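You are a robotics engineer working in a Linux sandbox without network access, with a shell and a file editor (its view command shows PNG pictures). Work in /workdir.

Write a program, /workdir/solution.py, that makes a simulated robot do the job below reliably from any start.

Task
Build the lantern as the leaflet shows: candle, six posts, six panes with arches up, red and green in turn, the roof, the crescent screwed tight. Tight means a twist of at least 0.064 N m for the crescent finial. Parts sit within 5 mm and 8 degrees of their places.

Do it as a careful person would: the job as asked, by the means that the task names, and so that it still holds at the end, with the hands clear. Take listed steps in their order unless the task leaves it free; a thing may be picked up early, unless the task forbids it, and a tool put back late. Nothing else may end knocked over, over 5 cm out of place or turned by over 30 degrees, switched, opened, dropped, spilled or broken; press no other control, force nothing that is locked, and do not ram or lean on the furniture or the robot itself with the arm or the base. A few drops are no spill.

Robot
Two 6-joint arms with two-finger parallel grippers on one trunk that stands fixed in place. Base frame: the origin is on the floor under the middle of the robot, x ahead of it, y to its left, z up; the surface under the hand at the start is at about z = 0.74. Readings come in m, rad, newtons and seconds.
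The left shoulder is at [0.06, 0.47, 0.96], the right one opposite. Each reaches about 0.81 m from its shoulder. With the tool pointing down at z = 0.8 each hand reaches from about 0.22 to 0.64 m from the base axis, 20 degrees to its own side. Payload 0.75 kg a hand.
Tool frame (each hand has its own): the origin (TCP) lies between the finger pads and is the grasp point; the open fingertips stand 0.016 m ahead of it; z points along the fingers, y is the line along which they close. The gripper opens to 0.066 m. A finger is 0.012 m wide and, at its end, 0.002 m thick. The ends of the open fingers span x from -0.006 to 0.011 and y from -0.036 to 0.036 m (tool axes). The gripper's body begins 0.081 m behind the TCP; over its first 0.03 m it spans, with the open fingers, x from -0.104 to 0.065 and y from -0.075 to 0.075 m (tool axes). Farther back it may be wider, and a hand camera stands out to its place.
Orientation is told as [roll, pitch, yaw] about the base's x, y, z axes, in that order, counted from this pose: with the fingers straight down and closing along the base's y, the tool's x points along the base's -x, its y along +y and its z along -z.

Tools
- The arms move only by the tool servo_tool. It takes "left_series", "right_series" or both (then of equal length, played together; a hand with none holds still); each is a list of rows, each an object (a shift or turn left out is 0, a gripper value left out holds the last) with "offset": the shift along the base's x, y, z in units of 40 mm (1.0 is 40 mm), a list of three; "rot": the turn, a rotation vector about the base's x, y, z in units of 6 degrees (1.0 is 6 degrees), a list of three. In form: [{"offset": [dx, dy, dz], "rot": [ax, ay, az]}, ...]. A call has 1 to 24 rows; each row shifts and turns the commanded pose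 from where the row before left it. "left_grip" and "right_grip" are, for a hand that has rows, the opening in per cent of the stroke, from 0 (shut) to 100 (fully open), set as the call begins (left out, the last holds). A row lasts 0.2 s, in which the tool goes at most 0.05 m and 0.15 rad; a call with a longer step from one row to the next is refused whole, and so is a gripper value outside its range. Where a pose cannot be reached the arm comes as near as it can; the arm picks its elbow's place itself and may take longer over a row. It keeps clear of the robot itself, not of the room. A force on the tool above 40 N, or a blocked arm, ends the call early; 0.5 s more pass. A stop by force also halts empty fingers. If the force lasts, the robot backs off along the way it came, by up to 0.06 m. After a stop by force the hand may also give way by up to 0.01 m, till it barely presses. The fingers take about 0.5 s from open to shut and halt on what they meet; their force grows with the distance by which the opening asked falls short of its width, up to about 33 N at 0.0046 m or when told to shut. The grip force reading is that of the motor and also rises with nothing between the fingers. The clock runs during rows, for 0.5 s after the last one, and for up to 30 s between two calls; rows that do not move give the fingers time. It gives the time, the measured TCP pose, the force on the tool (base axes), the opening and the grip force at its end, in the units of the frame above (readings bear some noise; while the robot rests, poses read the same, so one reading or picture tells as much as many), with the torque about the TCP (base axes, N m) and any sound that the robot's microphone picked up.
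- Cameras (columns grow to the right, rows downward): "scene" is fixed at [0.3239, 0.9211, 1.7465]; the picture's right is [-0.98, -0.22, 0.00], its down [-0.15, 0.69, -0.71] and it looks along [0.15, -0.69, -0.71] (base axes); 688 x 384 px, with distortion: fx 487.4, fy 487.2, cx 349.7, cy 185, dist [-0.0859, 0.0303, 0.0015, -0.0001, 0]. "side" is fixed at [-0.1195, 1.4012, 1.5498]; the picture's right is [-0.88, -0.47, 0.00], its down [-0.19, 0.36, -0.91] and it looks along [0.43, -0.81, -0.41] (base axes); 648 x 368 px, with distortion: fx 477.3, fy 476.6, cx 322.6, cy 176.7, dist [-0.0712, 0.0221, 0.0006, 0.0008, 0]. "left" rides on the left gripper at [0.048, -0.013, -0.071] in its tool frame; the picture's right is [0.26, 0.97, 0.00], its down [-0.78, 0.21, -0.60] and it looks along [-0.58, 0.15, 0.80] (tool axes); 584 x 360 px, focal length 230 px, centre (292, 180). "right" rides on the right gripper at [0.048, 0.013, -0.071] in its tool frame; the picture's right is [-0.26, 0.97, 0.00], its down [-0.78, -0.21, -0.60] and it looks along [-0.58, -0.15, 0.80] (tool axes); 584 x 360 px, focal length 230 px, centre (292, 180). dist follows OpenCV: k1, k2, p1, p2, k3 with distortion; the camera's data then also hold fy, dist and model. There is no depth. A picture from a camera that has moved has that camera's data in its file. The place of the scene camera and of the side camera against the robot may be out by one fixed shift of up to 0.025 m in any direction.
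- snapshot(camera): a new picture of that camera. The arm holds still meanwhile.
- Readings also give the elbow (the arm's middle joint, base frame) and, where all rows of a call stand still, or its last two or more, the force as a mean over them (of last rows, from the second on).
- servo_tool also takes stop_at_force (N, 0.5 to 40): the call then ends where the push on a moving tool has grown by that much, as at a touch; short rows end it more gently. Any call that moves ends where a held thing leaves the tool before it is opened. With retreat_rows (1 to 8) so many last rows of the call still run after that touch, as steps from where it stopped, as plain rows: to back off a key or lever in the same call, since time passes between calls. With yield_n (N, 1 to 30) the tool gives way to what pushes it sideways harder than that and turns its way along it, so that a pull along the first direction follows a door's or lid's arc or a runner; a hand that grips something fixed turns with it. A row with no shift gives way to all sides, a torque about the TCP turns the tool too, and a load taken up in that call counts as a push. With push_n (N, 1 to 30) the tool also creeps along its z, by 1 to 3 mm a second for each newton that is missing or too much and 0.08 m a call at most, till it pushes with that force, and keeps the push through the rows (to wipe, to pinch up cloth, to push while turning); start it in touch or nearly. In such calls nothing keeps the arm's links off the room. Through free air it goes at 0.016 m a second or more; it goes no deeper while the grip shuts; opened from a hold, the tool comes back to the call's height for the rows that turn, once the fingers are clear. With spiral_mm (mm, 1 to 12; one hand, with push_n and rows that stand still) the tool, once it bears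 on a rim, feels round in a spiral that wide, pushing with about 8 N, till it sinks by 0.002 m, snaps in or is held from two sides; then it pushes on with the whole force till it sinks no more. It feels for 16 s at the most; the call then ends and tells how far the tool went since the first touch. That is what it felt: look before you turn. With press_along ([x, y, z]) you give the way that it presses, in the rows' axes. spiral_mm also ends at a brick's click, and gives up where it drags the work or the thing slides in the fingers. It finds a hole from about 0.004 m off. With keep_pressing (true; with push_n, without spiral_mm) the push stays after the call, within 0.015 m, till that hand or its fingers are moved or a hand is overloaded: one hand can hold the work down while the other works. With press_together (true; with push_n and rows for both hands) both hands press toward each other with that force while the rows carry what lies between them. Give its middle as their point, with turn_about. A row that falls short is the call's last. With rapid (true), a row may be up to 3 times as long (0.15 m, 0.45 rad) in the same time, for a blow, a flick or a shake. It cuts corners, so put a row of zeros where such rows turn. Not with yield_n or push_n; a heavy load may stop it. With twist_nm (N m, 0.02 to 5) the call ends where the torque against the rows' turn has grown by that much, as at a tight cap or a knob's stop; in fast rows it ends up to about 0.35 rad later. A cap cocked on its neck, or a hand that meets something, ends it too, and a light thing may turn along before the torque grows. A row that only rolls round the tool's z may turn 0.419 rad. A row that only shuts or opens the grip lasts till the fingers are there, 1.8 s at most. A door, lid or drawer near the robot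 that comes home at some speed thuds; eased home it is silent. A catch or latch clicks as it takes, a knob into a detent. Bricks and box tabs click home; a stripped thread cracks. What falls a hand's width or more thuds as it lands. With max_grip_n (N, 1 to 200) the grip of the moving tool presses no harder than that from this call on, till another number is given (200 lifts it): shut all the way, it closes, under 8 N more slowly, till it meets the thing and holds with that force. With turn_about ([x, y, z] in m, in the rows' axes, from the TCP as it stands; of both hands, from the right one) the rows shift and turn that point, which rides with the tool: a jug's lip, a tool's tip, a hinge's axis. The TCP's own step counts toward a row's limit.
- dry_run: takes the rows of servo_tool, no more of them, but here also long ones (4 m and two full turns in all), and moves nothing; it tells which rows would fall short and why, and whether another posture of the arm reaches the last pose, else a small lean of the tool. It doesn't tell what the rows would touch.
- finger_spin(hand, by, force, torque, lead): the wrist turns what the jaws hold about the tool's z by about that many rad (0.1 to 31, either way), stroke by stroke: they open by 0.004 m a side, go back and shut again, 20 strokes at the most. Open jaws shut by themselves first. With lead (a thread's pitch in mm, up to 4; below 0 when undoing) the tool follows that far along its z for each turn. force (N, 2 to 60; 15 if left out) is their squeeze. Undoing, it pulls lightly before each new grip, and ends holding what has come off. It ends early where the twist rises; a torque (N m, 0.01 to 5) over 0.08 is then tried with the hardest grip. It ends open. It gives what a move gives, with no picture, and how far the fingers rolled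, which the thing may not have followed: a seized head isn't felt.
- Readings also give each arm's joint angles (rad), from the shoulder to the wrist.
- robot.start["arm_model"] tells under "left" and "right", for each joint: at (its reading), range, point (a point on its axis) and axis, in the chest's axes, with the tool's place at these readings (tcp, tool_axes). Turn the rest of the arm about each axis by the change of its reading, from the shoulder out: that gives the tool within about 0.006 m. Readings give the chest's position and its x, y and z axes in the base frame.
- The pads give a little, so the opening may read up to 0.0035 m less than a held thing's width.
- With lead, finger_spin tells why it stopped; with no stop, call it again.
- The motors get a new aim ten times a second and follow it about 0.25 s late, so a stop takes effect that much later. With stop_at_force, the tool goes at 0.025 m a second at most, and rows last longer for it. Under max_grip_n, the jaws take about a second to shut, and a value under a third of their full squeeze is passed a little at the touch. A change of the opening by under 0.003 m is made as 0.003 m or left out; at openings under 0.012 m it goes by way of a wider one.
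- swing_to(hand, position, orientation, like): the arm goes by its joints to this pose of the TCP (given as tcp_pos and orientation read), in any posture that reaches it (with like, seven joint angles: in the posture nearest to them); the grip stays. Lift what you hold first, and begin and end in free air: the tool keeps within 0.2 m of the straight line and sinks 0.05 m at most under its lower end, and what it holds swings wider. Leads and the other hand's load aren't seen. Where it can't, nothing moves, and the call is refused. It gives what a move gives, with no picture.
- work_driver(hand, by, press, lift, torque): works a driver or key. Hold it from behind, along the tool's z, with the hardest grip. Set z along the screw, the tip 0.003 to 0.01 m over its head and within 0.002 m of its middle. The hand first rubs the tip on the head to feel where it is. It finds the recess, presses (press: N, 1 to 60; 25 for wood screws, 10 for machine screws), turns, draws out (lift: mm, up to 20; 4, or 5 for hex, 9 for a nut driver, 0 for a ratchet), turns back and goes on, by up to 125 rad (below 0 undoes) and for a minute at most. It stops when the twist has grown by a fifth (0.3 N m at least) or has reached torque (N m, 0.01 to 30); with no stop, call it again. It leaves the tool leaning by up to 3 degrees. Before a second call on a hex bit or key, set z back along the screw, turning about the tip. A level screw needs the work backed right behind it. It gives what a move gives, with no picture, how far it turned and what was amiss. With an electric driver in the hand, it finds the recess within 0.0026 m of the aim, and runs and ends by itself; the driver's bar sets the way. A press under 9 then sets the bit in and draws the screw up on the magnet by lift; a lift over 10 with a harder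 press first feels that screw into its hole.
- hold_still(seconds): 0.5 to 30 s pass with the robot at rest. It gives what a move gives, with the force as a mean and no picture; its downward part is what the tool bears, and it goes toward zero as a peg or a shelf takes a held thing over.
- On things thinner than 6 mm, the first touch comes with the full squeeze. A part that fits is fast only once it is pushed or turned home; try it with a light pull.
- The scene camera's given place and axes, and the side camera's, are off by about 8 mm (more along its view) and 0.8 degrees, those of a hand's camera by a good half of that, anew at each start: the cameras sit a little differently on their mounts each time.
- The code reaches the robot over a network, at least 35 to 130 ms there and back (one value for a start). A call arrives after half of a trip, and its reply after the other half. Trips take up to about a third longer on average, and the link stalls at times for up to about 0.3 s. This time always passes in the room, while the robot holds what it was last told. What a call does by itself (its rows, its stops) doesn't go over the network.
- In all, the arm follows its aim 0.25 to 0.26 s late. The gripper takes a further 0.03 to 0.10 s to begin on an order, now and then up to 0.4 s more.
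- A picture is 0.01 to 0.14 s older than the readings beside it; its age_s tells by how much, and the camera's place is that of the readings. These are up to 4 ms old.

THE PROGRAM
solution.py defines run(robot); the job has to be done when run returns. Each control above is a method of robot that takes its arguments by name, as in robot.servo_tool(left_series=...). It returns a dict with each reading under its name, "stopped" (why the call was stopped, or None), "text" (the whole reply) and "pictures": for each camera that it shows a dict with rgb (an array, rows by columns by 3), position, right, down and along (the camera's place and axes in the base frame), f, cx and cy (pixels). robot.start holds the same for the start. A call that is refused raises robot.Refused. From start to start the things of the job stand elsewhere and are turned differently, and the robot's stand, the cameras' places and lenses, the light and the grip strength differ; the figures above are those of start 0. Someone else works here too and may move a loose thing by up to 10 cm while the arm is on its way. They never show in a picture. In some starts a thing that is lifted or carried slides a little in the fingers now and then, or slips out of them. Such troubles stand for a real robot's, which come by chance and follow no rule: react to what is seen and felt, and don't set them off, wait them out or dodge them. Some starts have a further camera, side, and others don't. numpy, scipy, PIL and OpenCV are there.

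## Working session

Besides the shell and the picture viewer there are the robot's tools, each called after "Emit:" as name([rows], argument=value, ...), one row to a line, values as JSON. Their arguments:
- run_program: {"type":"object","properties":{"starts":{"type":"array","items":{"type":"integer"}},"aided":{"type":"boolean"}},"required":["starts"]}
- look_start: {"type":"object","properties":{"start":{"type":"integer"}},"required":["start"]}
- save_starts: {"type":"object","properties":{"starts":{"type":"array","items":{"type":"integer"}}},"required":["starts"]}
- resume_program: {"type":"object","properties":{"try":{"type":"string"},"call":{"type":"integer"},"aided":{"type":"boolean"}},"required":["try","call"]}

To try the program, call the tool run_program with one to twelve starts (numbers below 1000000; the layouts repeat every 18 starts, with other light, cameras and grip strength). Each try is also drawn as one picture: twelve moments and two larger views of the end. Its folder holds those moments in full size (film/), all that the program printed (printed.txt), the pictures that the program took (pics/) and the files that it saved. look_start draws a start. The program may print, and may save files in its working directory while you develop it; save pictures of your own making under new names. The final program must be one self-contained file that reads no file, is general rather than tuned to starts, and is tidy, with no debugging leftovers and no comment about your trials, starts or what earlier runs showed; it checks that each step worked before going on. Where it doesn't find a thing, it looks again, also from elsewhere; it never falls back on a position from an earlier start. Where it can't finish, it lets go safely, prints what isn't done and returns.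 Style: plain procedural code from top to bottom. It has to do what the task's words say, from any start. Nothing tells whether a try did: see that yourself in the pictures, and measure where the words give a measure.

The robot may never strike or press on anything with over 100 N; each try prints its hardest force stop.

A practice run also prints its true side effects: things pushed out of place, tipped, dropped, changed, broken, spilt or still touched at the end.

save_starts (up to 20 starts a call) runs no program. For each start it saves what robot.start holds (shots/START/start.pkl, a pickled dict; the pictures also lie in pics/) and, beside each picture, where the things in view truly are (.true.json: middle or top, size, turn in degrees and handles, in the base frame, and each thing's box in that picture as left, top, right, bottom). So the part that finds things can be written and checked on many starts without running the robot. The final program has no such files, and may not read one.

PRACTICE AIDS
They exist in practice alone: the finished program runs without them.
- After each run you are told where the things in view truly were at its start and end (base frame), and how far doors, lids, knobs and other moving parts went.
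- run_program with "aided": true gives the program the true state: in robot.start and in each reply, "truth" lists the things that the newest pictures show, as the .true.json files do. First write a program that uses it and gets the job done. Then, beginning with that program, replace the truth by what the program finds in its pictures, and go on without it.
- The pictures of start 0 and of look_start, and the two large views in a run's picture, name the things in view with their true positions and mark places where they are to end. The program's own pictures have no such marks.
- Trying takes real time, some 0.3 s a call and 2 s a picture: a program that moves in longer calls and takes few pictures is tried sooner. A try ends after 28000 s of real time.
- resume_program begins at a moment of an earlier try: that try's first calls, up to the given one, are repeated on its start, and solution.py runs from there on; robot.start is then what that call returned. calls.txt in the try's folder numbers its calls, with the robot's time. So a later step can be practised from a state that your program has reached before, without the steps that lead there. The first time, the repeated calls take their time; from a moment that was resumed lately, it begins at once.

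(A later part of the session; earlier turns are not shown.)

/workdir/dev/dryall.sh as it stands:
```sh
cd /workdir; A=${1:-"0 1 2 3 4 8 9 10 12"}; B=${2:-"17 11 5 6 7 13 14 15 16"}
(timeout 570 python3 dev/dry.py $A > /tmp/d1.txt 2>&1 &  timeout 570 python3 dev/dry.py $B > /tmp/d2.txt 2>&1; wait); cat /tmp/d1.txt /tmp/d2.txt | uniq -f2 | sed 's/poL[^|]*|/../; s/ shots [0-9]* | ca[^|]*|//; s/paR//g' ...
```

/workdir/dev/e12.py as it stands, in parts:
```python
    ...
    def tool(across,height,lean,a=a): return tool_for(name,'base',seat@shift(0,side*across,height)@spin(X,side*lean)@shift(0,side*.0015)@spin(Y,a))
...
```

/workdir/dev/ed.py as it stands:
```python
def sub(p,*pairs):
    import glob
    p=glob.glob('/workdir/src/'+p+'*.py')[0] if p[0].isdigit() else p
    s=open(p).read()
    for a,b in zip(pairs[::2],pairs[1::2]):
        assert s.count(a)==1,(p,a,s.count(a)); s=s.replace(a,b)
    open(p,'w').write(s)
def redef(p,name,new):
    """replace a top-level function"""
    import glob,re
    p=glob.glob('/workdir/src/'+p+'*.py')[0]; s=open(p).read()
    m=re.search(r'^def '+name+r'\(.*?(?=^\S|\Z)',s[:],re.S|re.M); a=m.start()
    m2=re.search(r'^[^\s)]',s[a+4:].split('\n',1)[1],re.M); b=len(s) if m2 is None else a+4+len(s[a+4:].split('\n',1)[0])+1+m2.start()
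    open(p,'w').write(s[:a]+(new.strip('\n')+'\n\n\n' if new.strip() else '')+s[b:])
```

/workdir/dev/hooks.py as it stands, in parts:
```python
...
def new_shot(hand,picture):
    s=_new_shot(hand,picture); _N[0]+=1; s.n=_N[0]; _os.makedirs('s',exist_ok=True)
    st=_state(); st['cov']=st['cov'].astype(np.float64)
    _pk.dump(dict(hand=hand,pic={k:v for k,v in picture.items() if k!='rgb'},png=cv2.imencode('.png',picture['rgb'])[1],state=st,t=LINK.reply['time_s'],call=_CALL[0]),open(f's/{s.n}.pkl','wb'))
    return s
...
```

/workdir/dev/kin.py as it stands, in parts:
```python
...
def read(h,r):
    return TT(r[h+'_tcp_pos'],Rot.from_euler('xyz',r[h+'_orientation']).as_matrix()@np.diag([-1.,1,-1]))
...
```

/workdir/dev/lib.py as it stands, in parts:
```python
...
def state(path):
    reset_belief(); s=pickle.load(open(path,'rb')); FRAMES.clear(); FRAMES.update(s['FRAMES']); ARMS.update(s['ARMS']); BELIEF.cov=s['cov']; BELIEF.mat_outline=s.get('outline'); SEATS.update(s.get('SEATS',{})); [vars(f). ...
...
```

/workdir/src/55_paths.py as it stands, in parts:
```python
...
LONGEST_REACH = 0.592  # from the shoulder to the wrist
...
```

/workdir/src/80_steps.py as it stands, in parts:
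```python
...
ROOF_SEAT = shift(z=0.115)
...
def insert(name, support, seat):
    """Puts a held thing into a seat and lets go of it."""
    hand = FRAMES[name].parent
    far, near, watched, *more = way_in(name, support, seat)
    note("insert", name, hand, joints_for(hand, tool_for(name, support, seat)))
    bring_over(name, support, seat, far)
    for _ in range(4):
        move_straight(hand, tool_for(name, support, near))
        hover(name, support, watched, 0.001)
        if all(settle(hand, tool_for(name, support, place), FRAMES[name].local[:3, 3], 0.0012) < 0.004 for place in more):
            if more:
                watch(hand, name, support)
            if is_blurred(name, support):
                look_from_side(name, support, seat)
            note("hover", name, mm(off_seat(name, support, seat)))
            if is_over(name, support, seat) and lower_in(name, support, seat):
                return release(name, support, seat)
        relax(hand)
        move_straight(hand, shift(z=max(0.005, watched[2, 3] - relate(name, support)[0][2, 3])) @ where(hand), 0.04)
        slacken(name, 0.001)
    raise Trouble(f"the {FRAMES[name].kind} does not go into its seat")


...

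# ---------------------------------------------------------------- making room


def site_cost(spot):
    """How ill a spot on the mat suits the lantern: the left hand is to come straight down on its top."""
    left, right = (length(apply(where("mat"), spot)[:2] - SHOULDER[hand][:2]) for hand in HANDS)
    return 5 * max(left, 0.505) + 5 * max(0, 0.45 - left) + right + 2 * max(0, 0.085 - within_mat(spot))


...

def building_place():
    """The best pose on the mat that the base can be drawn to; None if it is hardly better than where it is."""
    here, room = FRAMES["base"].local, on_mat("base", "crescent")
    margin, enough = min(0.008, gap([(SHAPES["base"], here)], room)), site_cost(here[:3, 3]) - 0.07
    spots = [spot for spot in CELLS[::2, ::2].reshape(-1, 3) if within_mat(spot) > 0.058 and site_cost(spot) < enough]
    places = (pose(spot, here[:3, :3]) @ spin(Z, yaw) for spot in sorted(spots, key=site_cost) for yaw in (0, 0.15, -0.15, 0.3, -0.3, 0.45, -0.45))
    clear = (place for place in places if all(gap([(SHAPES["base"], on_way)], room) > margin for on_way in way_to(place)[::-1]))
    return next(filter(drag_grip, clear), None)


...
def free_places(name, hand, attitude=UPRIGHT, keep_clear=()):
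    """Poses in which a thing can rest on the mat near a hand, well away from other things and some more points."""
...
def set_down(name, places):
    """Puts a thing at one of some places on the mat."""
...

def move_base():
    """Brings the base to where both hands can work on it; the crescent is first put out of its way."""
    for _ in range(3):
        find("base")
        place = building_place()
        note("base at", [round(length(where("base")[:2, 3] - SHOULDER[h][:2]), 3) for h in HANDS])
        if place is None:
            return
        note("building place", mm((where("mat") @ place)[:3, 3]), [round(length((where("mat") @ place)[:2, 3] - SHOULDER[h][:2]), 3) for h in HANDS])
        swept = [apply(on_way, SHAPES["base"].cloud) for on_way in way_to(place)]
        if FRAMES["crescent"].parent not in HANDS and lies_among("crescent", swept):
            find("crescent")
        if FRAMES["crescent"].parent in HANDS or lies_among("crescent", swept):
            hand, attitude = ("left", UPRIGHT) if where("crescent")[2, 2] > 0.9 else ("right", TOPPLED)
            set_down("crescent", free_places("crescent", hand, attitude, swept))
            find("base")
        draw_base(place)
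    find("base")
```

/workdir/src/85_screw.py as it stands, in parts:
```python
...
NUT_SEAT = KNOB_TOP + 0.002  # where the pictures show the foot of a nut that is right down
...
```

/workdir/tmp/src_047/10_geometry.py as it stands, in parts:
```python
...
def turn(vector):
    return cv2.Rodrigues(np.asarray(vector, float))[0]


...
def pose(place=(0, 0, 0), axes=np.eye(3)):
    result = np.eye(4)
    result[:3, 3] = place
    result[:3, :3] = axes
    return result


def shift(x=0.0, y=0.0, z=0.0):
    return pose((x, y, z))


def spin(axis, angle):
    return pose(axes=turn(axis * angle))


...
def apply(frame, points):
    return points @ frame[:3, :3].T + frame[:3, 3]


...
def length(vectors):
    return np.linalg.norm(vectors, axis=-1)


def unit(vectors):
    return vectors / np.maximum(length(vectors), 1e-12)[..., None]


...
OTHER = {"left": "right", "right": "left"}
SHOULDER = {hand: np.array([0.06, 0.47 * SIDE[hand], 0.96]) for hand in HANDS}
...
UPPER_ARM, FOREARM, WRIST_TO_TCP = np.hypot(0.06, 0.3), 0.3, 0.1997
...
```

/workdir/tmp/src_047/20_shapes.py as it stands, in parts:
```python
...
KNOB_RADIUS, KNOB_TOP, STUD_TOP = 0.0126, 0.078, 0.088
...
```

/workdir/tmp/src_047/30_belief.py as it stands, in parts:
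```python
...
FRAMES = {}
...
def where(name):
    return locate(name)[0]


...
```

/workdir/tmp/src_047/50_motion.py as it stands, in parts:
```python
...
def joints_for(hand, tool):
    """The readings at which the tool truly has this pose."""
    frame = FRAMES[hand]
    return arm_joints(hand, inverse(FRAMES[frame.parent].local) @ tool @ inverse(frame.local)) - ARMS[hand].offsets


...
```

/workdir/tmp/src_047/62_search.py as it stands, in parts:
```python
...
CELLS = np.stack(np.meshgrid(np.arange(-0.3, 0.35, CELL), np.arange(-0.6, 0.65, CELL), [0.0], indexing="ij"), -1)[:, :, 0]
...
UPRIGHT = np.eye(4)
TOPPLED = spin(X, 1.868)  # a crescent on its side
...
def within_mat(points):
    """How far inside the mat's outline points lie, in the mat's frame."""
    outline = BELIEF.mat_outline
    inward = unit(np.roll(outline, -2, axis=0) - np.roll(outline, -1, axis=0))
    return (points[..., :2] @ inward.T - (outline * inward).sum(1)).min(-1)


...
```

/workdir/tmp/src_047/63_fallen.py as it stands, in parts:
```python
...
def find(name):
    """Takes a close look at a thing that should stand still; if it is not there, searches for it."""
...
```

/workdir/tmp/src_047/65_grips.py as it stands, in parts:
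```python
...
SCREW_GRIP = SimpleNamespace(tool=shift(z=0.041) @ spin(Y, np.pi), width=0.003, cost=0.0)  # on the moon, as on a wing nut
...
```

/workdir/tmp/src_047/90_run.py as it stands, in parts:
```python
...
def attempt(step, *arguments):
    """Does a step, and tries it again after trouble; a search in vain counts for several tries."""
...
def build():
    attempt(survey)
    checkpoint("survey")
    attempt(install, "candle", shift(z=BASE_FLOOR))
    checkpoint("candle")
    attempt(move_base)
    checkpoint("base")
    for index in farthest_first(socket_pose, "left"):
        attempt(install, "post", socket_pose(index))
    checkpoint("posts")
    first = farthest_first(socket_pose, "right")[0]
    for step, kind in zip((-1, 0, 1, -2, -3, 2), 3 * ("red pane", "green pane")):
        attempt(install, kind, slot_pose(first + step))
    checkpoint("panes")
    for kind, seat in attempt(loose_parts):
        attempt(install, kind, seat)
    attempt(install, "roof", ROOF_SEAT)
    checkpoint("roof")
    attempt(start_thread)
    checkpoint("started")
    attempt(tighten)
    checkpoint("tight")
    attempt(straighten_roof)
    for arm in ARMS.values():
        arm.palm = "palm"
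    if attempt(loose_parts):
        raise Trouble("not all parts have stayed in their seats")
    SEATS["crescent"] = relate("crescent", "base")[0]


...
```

View /workdir/runs/047_start251/film.png

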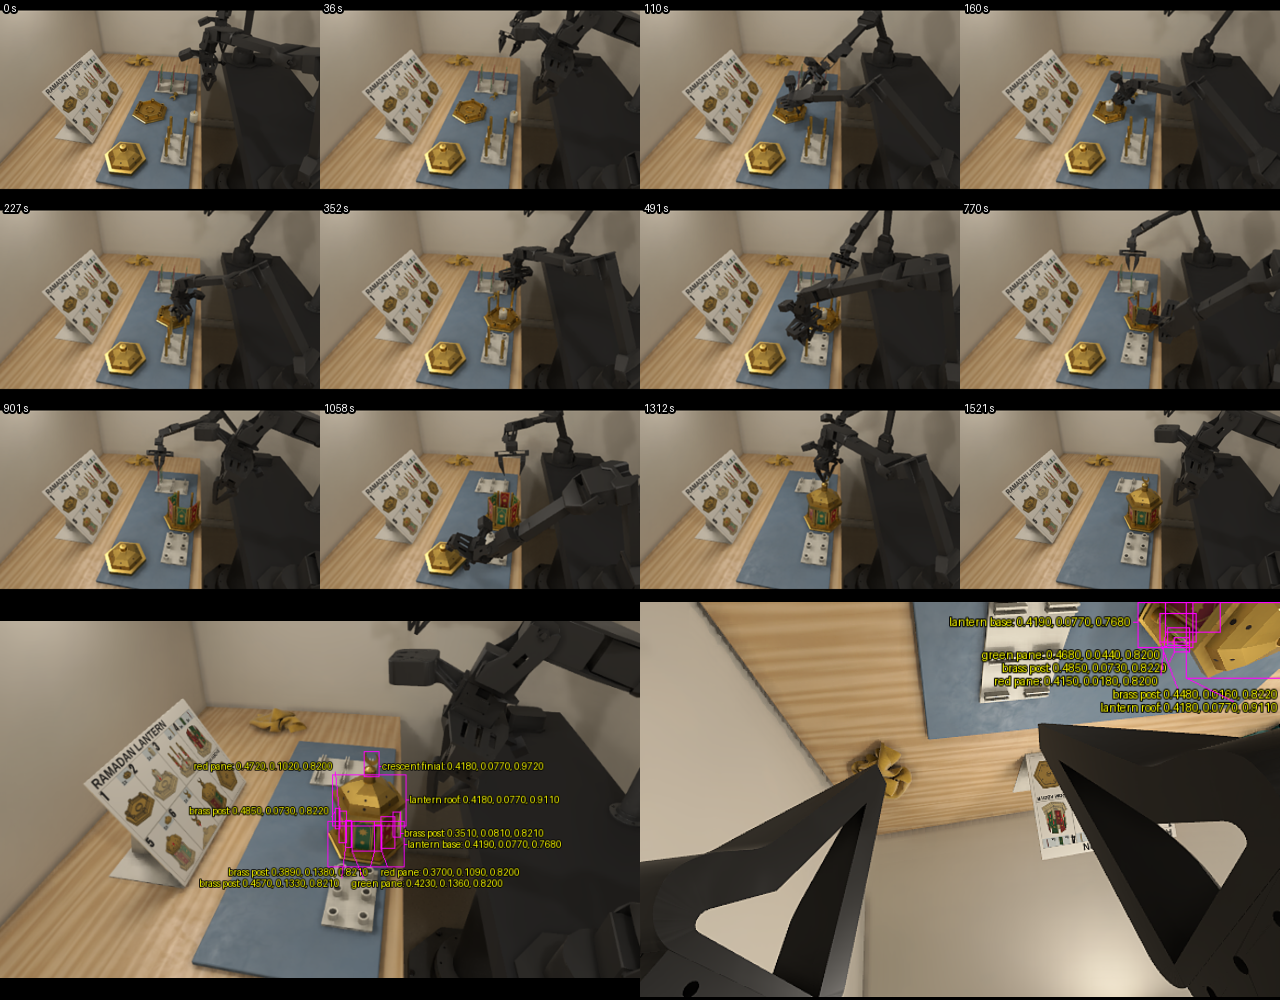

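```bash
cd /workdir; cat > /tmp/q.py <<'EOF'
exec(open('/workdir/dev/lib.py').read())
np.set_printoptions(precision=2)
s=state('/tmp/f17.pkl'); print(STUD_TOP,NUT_SEAT,WRIST_TO_TCP,SCREW_GRIP.tool[:3,3],LONGEST_REACH)
u=unit(np.array([.37,-.41,0]))
for d in np.arange(.53,.575,.005):
    p=SHOULDER['left']*(1,1,0)+u*d+Z*.752
    row=[joints_for('left',pose(p)@ROOF_SEAT@shift(z=NUT_SEAT+h)@SCREW_GRIP.tool)[2] for h in (.028,.02,.014,.007,0)]
    lean=[joints_for('left',pose(p)@ROOF_SEAT@shift(z=NUT_SEAT+.028)@pose((0,0,0),turn(np.cross(u,Z)*a))@SCREW_GRIP.tool)[2] for a in (.03,.06,.09)]
    print(round(d,3),np.array(row),np.array(lean))
EOF
python3 /tmp/q.py; sed -n '/^def arm_joints/,/^def /p' src/10_geometry.py; grep -h "\] down \[\|\] hover \[" runs/049_*/log.txt | cut -c1-60 | paste - - | head -14
```

```text
0.088 0.08 0.1997 [0.   0.   0.04] 0.592
0.53 [0.68 0.72 0.76 0.79 0.82] [0.76 0.84 0.9 ]
0.535 [0.61 0.66 0.7  0.73 0.77] [0.71 0.79 0.86]
0.54 [0.53 0.59 0.63 0.67 0.71] [0.64 0.73 0.81]
0.545 [0.43 0.51 0.56 0.61 0.65] [0.57 0.67 0.76]
0.55 [0.2  0.39 0.46 0.52 0.57] [0.48 0.61 0.7 ]
0.555 [0.2  0.2  0.29 0.41 0.48] [0.34 0.53 0.64]
0.56 [0.2  0.2  0.2  0.2  0.33] [0.2  0.42 0.57]
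0.565 [0.2 0.2 0.2 0.2 0.2] [0.2  0.2  0.48]
0.57 [0.2 0.2 0.2 0.2 0.2] [0.2  0.2  0.33]
def arm_joints(hand, tool):
    """The joint angles for a tool pose, elbow up; out of reach, those of the stretched arm."""
    wrist = tool[:3, 3] - WRIST_TO_TCP * tool[:3, 2] - SHOULDER[hand]
    crank = np.arctan2(0.06, 0.3)
    bend = np.arccos(np.clip((wrist @ wrist - UPPER_ARM ** 2 - FOREARM ** 2) / (2 * UPPER_ARM * FOREARM), -1, 1))
    shoulder = (np.arctan2(length(wrist[:2]), wrist[2]) - crank
                - np.arctan2(FOREARM * np.sin(bend), UPPER_ARM + FOREARM * np.cos(bend)))
    rest = (turn(Z * heading(wrist)) @ turn(Y * (shoulder + bend + crank))).T @ tool[:3, :3]
    return np.array([heading(wrist), shoulder, bend + crank, heading(rest[:, 2]),
                     np.arccos(np.clip(rest[2, 2], -1, 1)), np.arctan2(rest[2, 1], -rest[2, 0])])


def camera_mount(hand):
[1141.2 c843] hover [-0.19 -0.14 15.02]	[1143.5 c847] down [-0.07 -0.12  6.52]
[ 937.9 c701] hover [-0.45 -0.16 14.98]	[ 940.3 c705] down [-0.2   0.01  6.52]
[ 961.6 c707] hover [ 0.33 -0.08 12.96]	[ 964.3 c711] down [-0.13  0.15  6.2 ]
[1016.1 c761] hover [-0.55 -0.01 18.  ]	[1018.6 c765] down [ 0.01 -0.16  6.19]
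[ 973.1 c691] hover [ 0.4   0.03 15.08]	[ 975.8 c695] down [ 0.17 -0.08  6.  ]
[1099.6 c825] hover [ 0.27 -0.34 12.72]	[1101.7 c829] down [-0.24 -0.09  6.06]
[1151.4 c845] hover [-0.1  -0.57 14.28]	[1153.8 c849] down [ 0.16 -0.11  6.03]
[ 996.2 c732] hover [ 0.19 -0.29 15.35]	[ 999.0 c736] down [ 0.1  -0.04  6.47]
[1065.0 c838] hover [-0.58  0.62 11.63]	[1067.1 c842] down [ 0.3  -0.04  6.33]
[1174.6 c825] hover [ 0.01 -0.17 14.41]	[1177.0 c829] down [-0.08  0.12  5.93]
[1041.3 c783] hover [ 0.12  0.26 13.01]	[1044.0 c787] down [-0.35 -0.03  6.2 ]
[1122.3 c828] hover [-0.25 -0.3  15.43]	[1124.7 c832] down [-0.06  0.06  5.85]
```

```bash
cd /workdir; for d in runs/049_* runs/046_*; do echo "$(basename $d) $(grep -E 'base at|building place' $d/log.txt | sed 's/np.float64//g; s/.*base at/at/; s/.*building place \[[^]]*\]/->/' | tr -d '[]()' | sed 's/,.*//' | tr '\n' ' ')"; done; grep -n "^CELL\b\|^CELL =" src/*
```

```text
049_start257 at 0.666 -> 0.503 at 0.558 -> 0.503 at 0.506 
049_start258 at 0.65 -> 0.505 at 0.514 
049_start259 at 0.631 -> 0.51 at 0.523 
049_start260 at 0.667 -> 0.518 at 0.53 
049_start261 at 0.608 -> 0.503 at 0.506 
049_start262 at 0.601 -> 0.506 at 0.503 
049_start263 at 0.677 -> 0.503 at 0.526 -> 0.503 at 0.503 
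049_start264 at 0.645 -> 0.514 at 0.52 
049_start265 at 0.647 -> 0.509 at 0.523 
049_start266 at 0.636 -> 0.503 at 0.522 
049_start267 at 0.646 -> 0.513 at 0.533 -> 0.515 at 0.52 
049_start268 at 0.667 -> 0.506 at 0.523 
046_start237 at 0.638 -> 0.514 at 0.525 
046_start238 at 0.684 -> 0.505 at 0.626 -> 0.506 at 0.517 
046_start239 at 0.666 -> 0.503 at 0.526 -> 0.503 at 0.502 
046_start240 at 0.652 -> 0.506 at 0.517 
046_start241 at 0.629 -> 0.51 at 0.525 -> 0.505 at 0.506 
046_start242 at 0.667 -> 0.518 at 0.527 
046_start243 at 0.607 -> 0.503 at 0.505 
046_start244 at 0.601 -> 0.506 at 0.502 
src/62_search.py:5:CELL = 0.003
```

```bash
cd /workdir; cat > /tmp/p.py <<'EOF'
exec(open('/workdir/dev/ed.py').read())
sub('80','''    return 5 * max(left, 0.505) + 5 * max(0, 0.45 - left) + right + 2 * max(0, 0.085 - within_mat(spot))
''','''    reach = 5 * max(0, 0.45 - left) + 5 * max(0, left - 0.505) + 15 * max(0, left - 0.53)
    return reach + right + 2 * max(0, 0.085 - within_mat(spot))
''','''    for _ in range(3):
        find("base")
        place = building_place()''','''    for _ in range(4):
        find("base")
        place = building_place()''')
EOF
python3 /tmp/p.py; export OMP_NUM_THREADS=1 OPENBLAS_NUM_THREADS=1; (for s in 417 617 0; do SEED=$s timeout 400 python3 dev/dry.py 17; done > /tmp/a.txt 2>&1 & for s in 1017 1117 817; do SEED=$s timeout 400 python3 dev/dry.py 17; done > /tmp/b.txt 2>&1; wait); cat /tmp/a.txt /tmp/b.txt | grep cpu | sed 's/poL[^|]*|/../; s/paR[^|]*|/../' | cut -c1-250
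```

```text
17 cpu 108 sim 714 shots 203 | caL0.8 e0.9 | [0.55, 0.644, 0.18] [0.545, 0.649, 0.18] | .. .. roL0.4 e1.4 | FAILED the lantern's top is out of reach
17 cpu 89 sim 676 shots 197 | caL0.8 e1.0 | [0.546, 0.641, 0.18] | .. .. roL0.4 e1.4 | FAILED the lantern's top is out of reach
17 cpu 101 sim 764 shots 221 | caL0.8 e1.0 | [0.537, 0.651, 0.18] | .. .. roL0.4 e1.5 | crR0.1 > thread | |
17 cpu 105 sim 708 shots 203 | caL0.8 e1.0 | [0.563, 0.638, 0.17] [0.558, 0.643, 0.18] | .. .. roL0.4 e1.3 | FAILED the lantern's top is out of reach
17 cpu 95 sim 699 shots 198 | caL0.8 e0.9 | [0.55, 0.636, 0.18] | .. .. roL0.4 e1.4 | FAILED the lantern's top is out of reach
17 cpu 108 sim 775 shots 220 | caL0.8 e1.1 | [0.541, 0.654, 0.18] | .. .. roL0.4 e1.4 | crR0.1 > thread | |
```

```bash
cd /workdir; cp -r src tmp/src_050pre; cat > /tmp/p.py <<'EOF'
exec(open('/workdir/dev/ed.py').read())
redef('80','site_cost','''
def reach_to(spot, hand):
    """How far a spot on the mat lies out from a hand's shoulder."""
    return length(apply(where("mat"), spot)[:2] - SHOULDER[hand][:2])


def site_cost(spot, hand):
    """How ill a spot on the mat suits the lantern, if this hand is to come straight down on its top."""
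    reach = reach_to(spot, hand)
    stretch = 5 * max(0, 0.45 - reach) + 5 * max(0, reach - 0.505) + 15 * max(0, reach - 0.53)
    return stretch + reach_to(spot, OTHER[hand]) + 2 * max(0, 0.085 - within_mat(spot))
''')
sub('80','def building_place():','def building_place(hand):',
'site_cost(here[:3, 3]) - 0.07','site_cost(here[:3, 3], hand) - 0.07',
'''    spots = [spot for spot in CELLS[::2, ::2].reshape(-1, 3) if within_mat(spot) > 0.058 and site_cost(spot) < enough]
    places = (pose(spot, here[:3, :3]) @ spin(Z, yaw) for spot in sorted(spots, key=site_cost) for yaw in (0, 0.15, -0.15, 0.3, -0.3, 0.45, -0.45))
''','''    spots = [spot for spot in CELLS[::2, ::2].reshape(-1, 3) if within_mat(spot) > 0.058 and site_cost(spot, hand) < enough]
    spots.sort(key=lambda spot: site_cost(spot, hand))
    places = (pose(spot, here[:3, :3]) @ spin(Z, yaw) for spot in spots for yaw in (0, 0.15, -0.15, 0.3, -0.3, 0.45, -0.45))
''','''def move_base():
    """Brings the base to where both hands can work on it; the crescent is first put out of its way."""''',
'''def move_base(hand):
    """Brings the base to where both hands can work on it, and this one from above; the crescent is first put out of its way."""''',
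'place = building_place()','place = building_place(hand)',
'''            hand, attitude = ("left", UPRIGHT) if where("crescent")[2, 2] > 0.9 else ("right", TOPPLED)
            set_down("crescent", free_places("crescent", hand, attitude, swept))
''','''            side, attitude = (hand, UPRIGHT) if where("crescent")[2, 2] > 0.9 else (OTHER[hand], TOPPLED)
            set_down("crescent", free_places("crescent", side, attitude, swept))
''','''# ---------------------------------------------------------------- making room

''','''# ---------------------------------------------------------------- making room

TOP_REACH = 0.54  # so far out from its shoulder can a hand come straight down on the lantern's top

''')
sub('90','''    attempt(move_base)
''','''    attempt(move_base, "left")
    if reach_to(FRAMES["base"].local[:3, 3], "left") > TOP_REACH:
        attempt(move_base, "right")
''')
EOF
python3 /tmp/p.py; sed -n '/making room/,/^def drag_grip/p' src/80_steps.py | head -30; export OMP_NUM_THREADS=1 OPENBLAS_NUM_THREADS=1; (for s in 417 617 717; do SEED=$s timeout 400 python3 dev/dry.py 17; done > /tmp/a.txt 2>&1 & for s in 1017 1117 817; do SEED=$s timeout 400 python3 dev/dry.py 17; done > /tmp/b.txt 2>&1; wait); cat /tmp/a.txt /tmp/b.txt | uniq -f2 | cut -c1-420
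```

```text
# ---------------------------------------------------------------- making room

TOP_REACH = 0.54  # so far out from its shoulder can a hand come straight down on the lantern's top


def reach_to(spot, hand):
    """How far a spot on the mat lies out from a hand's shoulder."""
    return length(apply(where("mat"), spot)[:2] - SHOULDER[hand][:2])


def site_cost(spot, hand):
    """How ill a spot on the mat suits the lantern, if this hand is to come straight down on its top."""
    reach = reach_to(spot, hand)
    stretch = 5 * max(0, 0.45 - reach) + 5 * max(0, reach - 0.505) + 15 * max(0, reach - 0.53)
    return stretch + reach_to(spot, OTHER[hand]) + 2 * max(0, 0.085 - within_mat(spot))


def drag_grip(place):
  [155] TROUBLE move_base no grip on the crescent is within reach
Traceback (most recent call last):
  File "/workdir/dev/dry.py", line 70, in <module>
    try: connect(R); SEATS.clear(); build(); [park(h) for h in HANDS]
                                    ~~~~~^^
  File "/workdir/src/90_run.py", line 63, in build
    attempt(move_base, "right")
  File "/workdir/src/90_run.py", line 43, in attempt
    return step(*arguments)
  File "/workdir/src/80_steps.py", line 329, in move_base
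    find("crescent")
  File "/workdir/src/63_fallen.py", line 165, in find
    search_part(loose)
  File "/workdir/src/63_fallen.py", line 144, in search_part
    worth, place = detect_fallen(name, shots)
                   ~~~~~~~~~~~~~^^^^^^^^^^^^^
  File "/workdir/src/63_fallen.py", line 108, in detect_fallen
    views, probes = [(shot, evidence(shot, shape.colour)) for shot in shots], probes_of(shape)
                            ~~~~~~~~^^^^^^^^^^^^^^^^^^^^
  File "/workdir/src/63_fallen.py", line 40, in evidence
    tints, expected, bins = BELIEF.tints[shot.hand] + 1e-4, expected_colours(shot), tint_bins(shot)
                            ~~~~~~~~~~~~^^^^^^^^^^^
Traceback (most recent call last):
  File "/workdir/dev/dry.py", line 70, in <module>
    try: connect(R); SEATS.clear(); build(); [park(h) for h in HANDS]
                                    ~~~~~^^
  File "/workdir/src/90_run.py", line 63, in build
    attempt(move_base, "right")
  File "/workdir/src/90_run.py", line 43, in attempt
    return step(*arguments)
  File "/workdir/src/80_steps.py", line 329, in move_base
    find("crescent")
  File "/workdir/src/63_fallen.py", line 165, in find
    search_part(loose)
  File "/workdir/src/63_fallen.py", line 144, in search_part
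    worth, place = detect_fallen(name, shots)
                   ~~~~~~~~~~~~~^^^^^^^^^^^^^
  File "/workdir/src/63_fallen.py", line 108, in detect_fallen
    views, probes = [(shot, evidence(shot, shape.colour)) for shot in shots], probes_of(shape)
                            ~~~~~~~~^^^^^^^^^^^^^^^^^^^^
  File "/workdir/src/63_fallen.py", line 40, in evidence
    tints, expected, bins = BELIEF.tints[shot.hand] + 1e-4, expected_colours(shot), tint_bins(shot)
                            ~~~~~~~~~~~~^^^^^^^^^^^
Traceback (most recent call last):
  File "/workdir/dev/dry.py", line 70, in <module>
    try: connect(R); SEATS.clear(); build(); [park(h) for h in HANDS]
                                    ~~~~~^^
  File "/workdir/src/90_run.py", line 63, in build
    attempt(move_base, "right")
  File "/workdir/src/90_run.py", line 43, in attempt
    return step(*arguments)
  File "/workdir/src/80_steps.py", line 329, in move_base
    find("crescent")
  File "/workdir/src/63_fallen.py", line 165, in find
    search_part(loose)
  File "/workdir/src/63_fallen.py", line 144, in search_part
    worth, place = detect_fallen(name, shots)
                   ~~~~~~~~~~~~~^^^^^^^^^^^^^
  File "/workdir/src/63_fallen.py", line 108, in detect_fallen
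    views, probes = [(shot, evidence(shot, shape.colour)) for shot in shots], probes_of(shape)
                            ~~~~~~~~^^^^^^^^^^^^^^^^^^^^
  File "/workdir/src/63_fallen.py", line 40, in evidence
    tints, expected, bins = BELIEF.tints[shot.hand] + 1e-4, expected_colours(shot), tint_bins(shot)
                            ~~~~~~~~~~~~^^^^^^^^^^^
Traceback (most recent call last):
  File "/workdir/dev/dry.py", line 70, in <module>
    try: connect(R); SEATS.clear(); build(); [park(h) for h in HANDS]
                                    ~~~~~^^
  File "/workdir/src/90_run.py", line 63, in build
    attempt(move_base, "right")
  File "/workdir/src/90_run.py", line 43, in attempt
    return step(*arguments)
  File "/workdir/src/80_steps.py", line 329, in move_base
    find("crescent")
  File "/workdir/src/63_fallen.py", line 165, in find
    search_part(loose)
  File "/workdir/src/63_fallen.py", line 144, in search_part
    worth, place = detect_fallen(name, shots)
                   ~~~~~~~~~~~~~^^^^^^^^^^^^^
  File "/workdir/src/63_fallen.py", line 108, in detect_fallen
    views, probes = [(shot, evidence(shot, shape.colour)) for shot in shots], probes_of(shape)
                            ~~~~~~~~^^^^^^^^^^^^^^^^^^^^
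  File "/workdir/src/63_fallen.py", line 40, in evidence
    tints, expected, bins = BELIEF.tints[shot.hand] + 1e-4, expected_colours(shot), tint_bins(shot)
                            ~~~~~~~~~~~~^^^^^^^^^^^
Traceback (most recent call last):
  File "/workdir/dev/dry.py", line 70, in <module>
    try: connect(R); SEATS.clear(); build(); [park(h) for h in HANDS]
                                    ~~~~~^^
  File "/workdir/src/90_run.py", line 63, in build
    attempt(move_base, "right")
  File "/workdir/src/90_run.py", line 43, in attempt
    return step(*arguments)
  File "/workdir/src/80_steps.py", line 329, in move_base
    find("crescent")
  File "/workdir/src/63_fallen.py", line 165, in find
    search_part(loose)
  File "/workdir/src/63_fallen.py", line 144, in search_part
    worth, place = detect_fallen(name, shots)
                   ~~~~~~~~~~~~~^^^^^^^^^^^^^
  File "/workdir/src/63_fallen.py", line 108, in detect_fallen
    views, probes = [(shot, evidence(shot, shape.colour)) for shot in shots], probes_of(shape)
                            ~~~~~~~~^^^^^^^^^^^^^^^^^^^^
  File "/workdir/src/63_fallen.py", line 40, in evidence
    tints, expected, bins = BELIEF.tints[shot.hand] + 1e-4, expected_colours(shot), tint_bins(shot)
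                            ~~~~~~~~~~~~^^^^^^^^^^^
Traceback (most recent call last):
  File "/workdir/dev/dry.py", line 70, in <module>
    try: connect(R); SEATS.clear(); build(); [park(h) for h in HANDS]
                                    ~~~~~^^
  File "/workdir/src/90_run.py", line 63, in build
    attempt(move_base, "right")
  File "/workdir/src/90_run.py", line 43, in attempt
    return step(*arguments)
  File "/workdir/src/80_steps.py", line 329, in move_base
    find("crescent")
  File "/workdir/src/63_fallen.py", line 165, in find
    search_part(loose)
  File "/workdir/src/63_fallen.py", line 144, in search_part
    worth, place = detect_fallen(name, shots)
                   ~~~~~~~~~~~~~^^^^^^^^^^^^^
  File "/workdir/src/63_fallen.py", line 108, in detect_fallen
    views, probes = [(shot, evidence(shot, shape.colour)) for shot in shots], probes_of(shape)
                            ~~~~~~~~^^^^^^^^^^^^^^^^^^^^
  File "/workdir/src/63_fallen.py", line 40, in evidence
    tints, expected, bins = BELIEF.tints[shot.hand] + 1e-4, expected_colours(shot), tint_bins(shot)
                            ~~~~~~~~~~~~^^^^^^^^^^^
```

```bash
cd /workdir && ls tmp | head -50 && ls src && diff -r src tmp/src_050pre
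```

```text
004_start3.pkl
004_start7.pkl
004_start9.pkl
70_push.py
V10.pkl
V5.pkl
a.png
b.png
drops
g_left0.png
g_left1.png
g_right0.png
g_right1.png
g_scene0.png
g_scene1.png
p1.py
p2.py
p3.py
solution_041.py
solution_047.py
src_047
src_050pre
src_ctx_a
src_ctx_b
src_ctx_c0
src_ctx_d0
src_v1
10_geometry.py
20_shapes.py
30_belief.py
40_vision.py
50_motion.py
55_paths.py
60_views.py
62_search.py
63_fallen.py
65_grips.py
70_handling.py
80_steps.py
85_screw.py
90_run.py
diff -r src/80_steps.py tmp/src_050pre/80_steps.py
212d211
< TOP_REACH = 0.54  # so far out from its shoulder can a hand come straight down on the lantern's top
214,224c213,217
< 
< def reach_to(spot, hand):
<     """How far a spot on the mat lies out from a hand's shoulder."""
<     return length(apply(where("mat"), spot)[:2] - SHOULDER[hand][:2])
< 
< 
< def site_cost(spot, hand):
<     """How ill a spot on the mat suits the lantern, if this hand is to come straight down on its top."""
<     reach = reach_to(spot, hand)
<     stretch = 5 * max(0, 0.45 - reach) + 5 * max(0, reach - 0.505) + 15 * max(0, reach - 0.53)
<     return stretch + reach_to(spot, OTHER[hand]) + 2 * max(0, 0.085 - within_mat(spot))
---
> def site_cost(spot):
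>     """How ill a spot on the mat suits the lantern: the left hand is to come straight down on its top."""
>     left, right = (length(apply(where("mat"), spot)[:2] - SHOULDER[hand][:2]) for hand in HANDS)
>     reach = 5 * max(0, 0.45 - left) + 5 * max(0, left - 0.505) + 15 * max(0, left - 0.53)
>     return reach + right + 2 * max(0, 0.085 - within_mat(spot))
240c233
< def building_place(hand):
---
> def building_place():
243,246c236,238
<     margin, enough = min(0.008, gap([(SHAPES["base"], here)], room)), site_cost(here[:3, 3], hand) - 0.07
<     spots = [spot for spot in CELLS[::2, ::2].reshape(-1, 3) if within_mat(spot) > 0.058 and site_cost(spot, hand) < enough]
<     spots.sort(key=lambda spot: site_cost(spot, hand))
<     places = (pose(spot, here[:3, :3]) @ spin(Z, yaw) for spot in spots for yaw in (0, 0.15, -0.15, 0.3, -0.3, 0.45, -0.45))
---
>     margin, enough = min(0.008, gap([(SHAPES["base"], here)], room)), site_cost(here[:3, 3]) - 0.07
>     spots = [spot for spot in CELLS[::2, ::2].reshape(-1, 3) if within_mat(spot) > 0.058 and site_cost(spot) < enough]
>     places = (pose(spot, here[:3, :3]) @ spin(Z, yaw) for spot in sorted(spots, key=site_cost) for yaw in (0, 0.15, -0.15, 0.3, -0.3, 0.45, -0.45))
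318,319c310,311
< def move_base(hand):
<     """Brings the base to where both hands can work on it, and this one from above; the crescent is first put out of its way."""
---
> def move_base():
>     """Brings the base to where both hands can work on it; the crescent is first put out of its way."""
322c314
<         place = building_place(hand)
---
>         place = building_place()
331,332c323,324
<             side, attitude = (hand, UPRIGHT) if where("crescent")[2, 2] > 0.9 else (OTHER[hand], TOPPLED)
<             set_down("crescent", free_places("crescent", side, attitude, swept))
---
>             hand, attitude = ("left", UPRIGHT) if where("crescent")[2, 2] > 0.9 else ("right", TOPPLED)
>             set_down("crescent", free_places("crescent", hand, attitude, swept))
diff -r src/90_run.py tmp/src_050pre/90_run.py
61,63c61
<     attempt(move_base, "left")
<     if reach_to(FRAMES["base"].local[:3, 3], "left") > TOP_REACH:
<         attempt(move_base, "right")
---
>     attempt(move_base)
```

```bash
cd /workdir && cp -r src tmp/src_right && rm -r src && cp -r tmp/src_050pre src && python3 dev/strip.py && wc solution.py && python3 -m pyflakes solution.py 2>&1 | head; python3 -c "import ast;ast.parse(open('solution.py').read())" && cp solution.py tmp/solution_050.py && grep -n "note(\|log(\|checkpoint\|open(\|pickle" solution.py | head
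```

```text
unused at top: set()
2564 lines; longest 147
  2563  15113 122060 solution.py
python3.13: No module named pyflakes
1205:            options.append((np.log(errors[0] + 0.5 * sum(errors[1:])) + effort, index, joints))
1518:    odds = np.log(tints[COLOURS.index(colour)][bins] / tints[(expected, *bins)]) / 2
```

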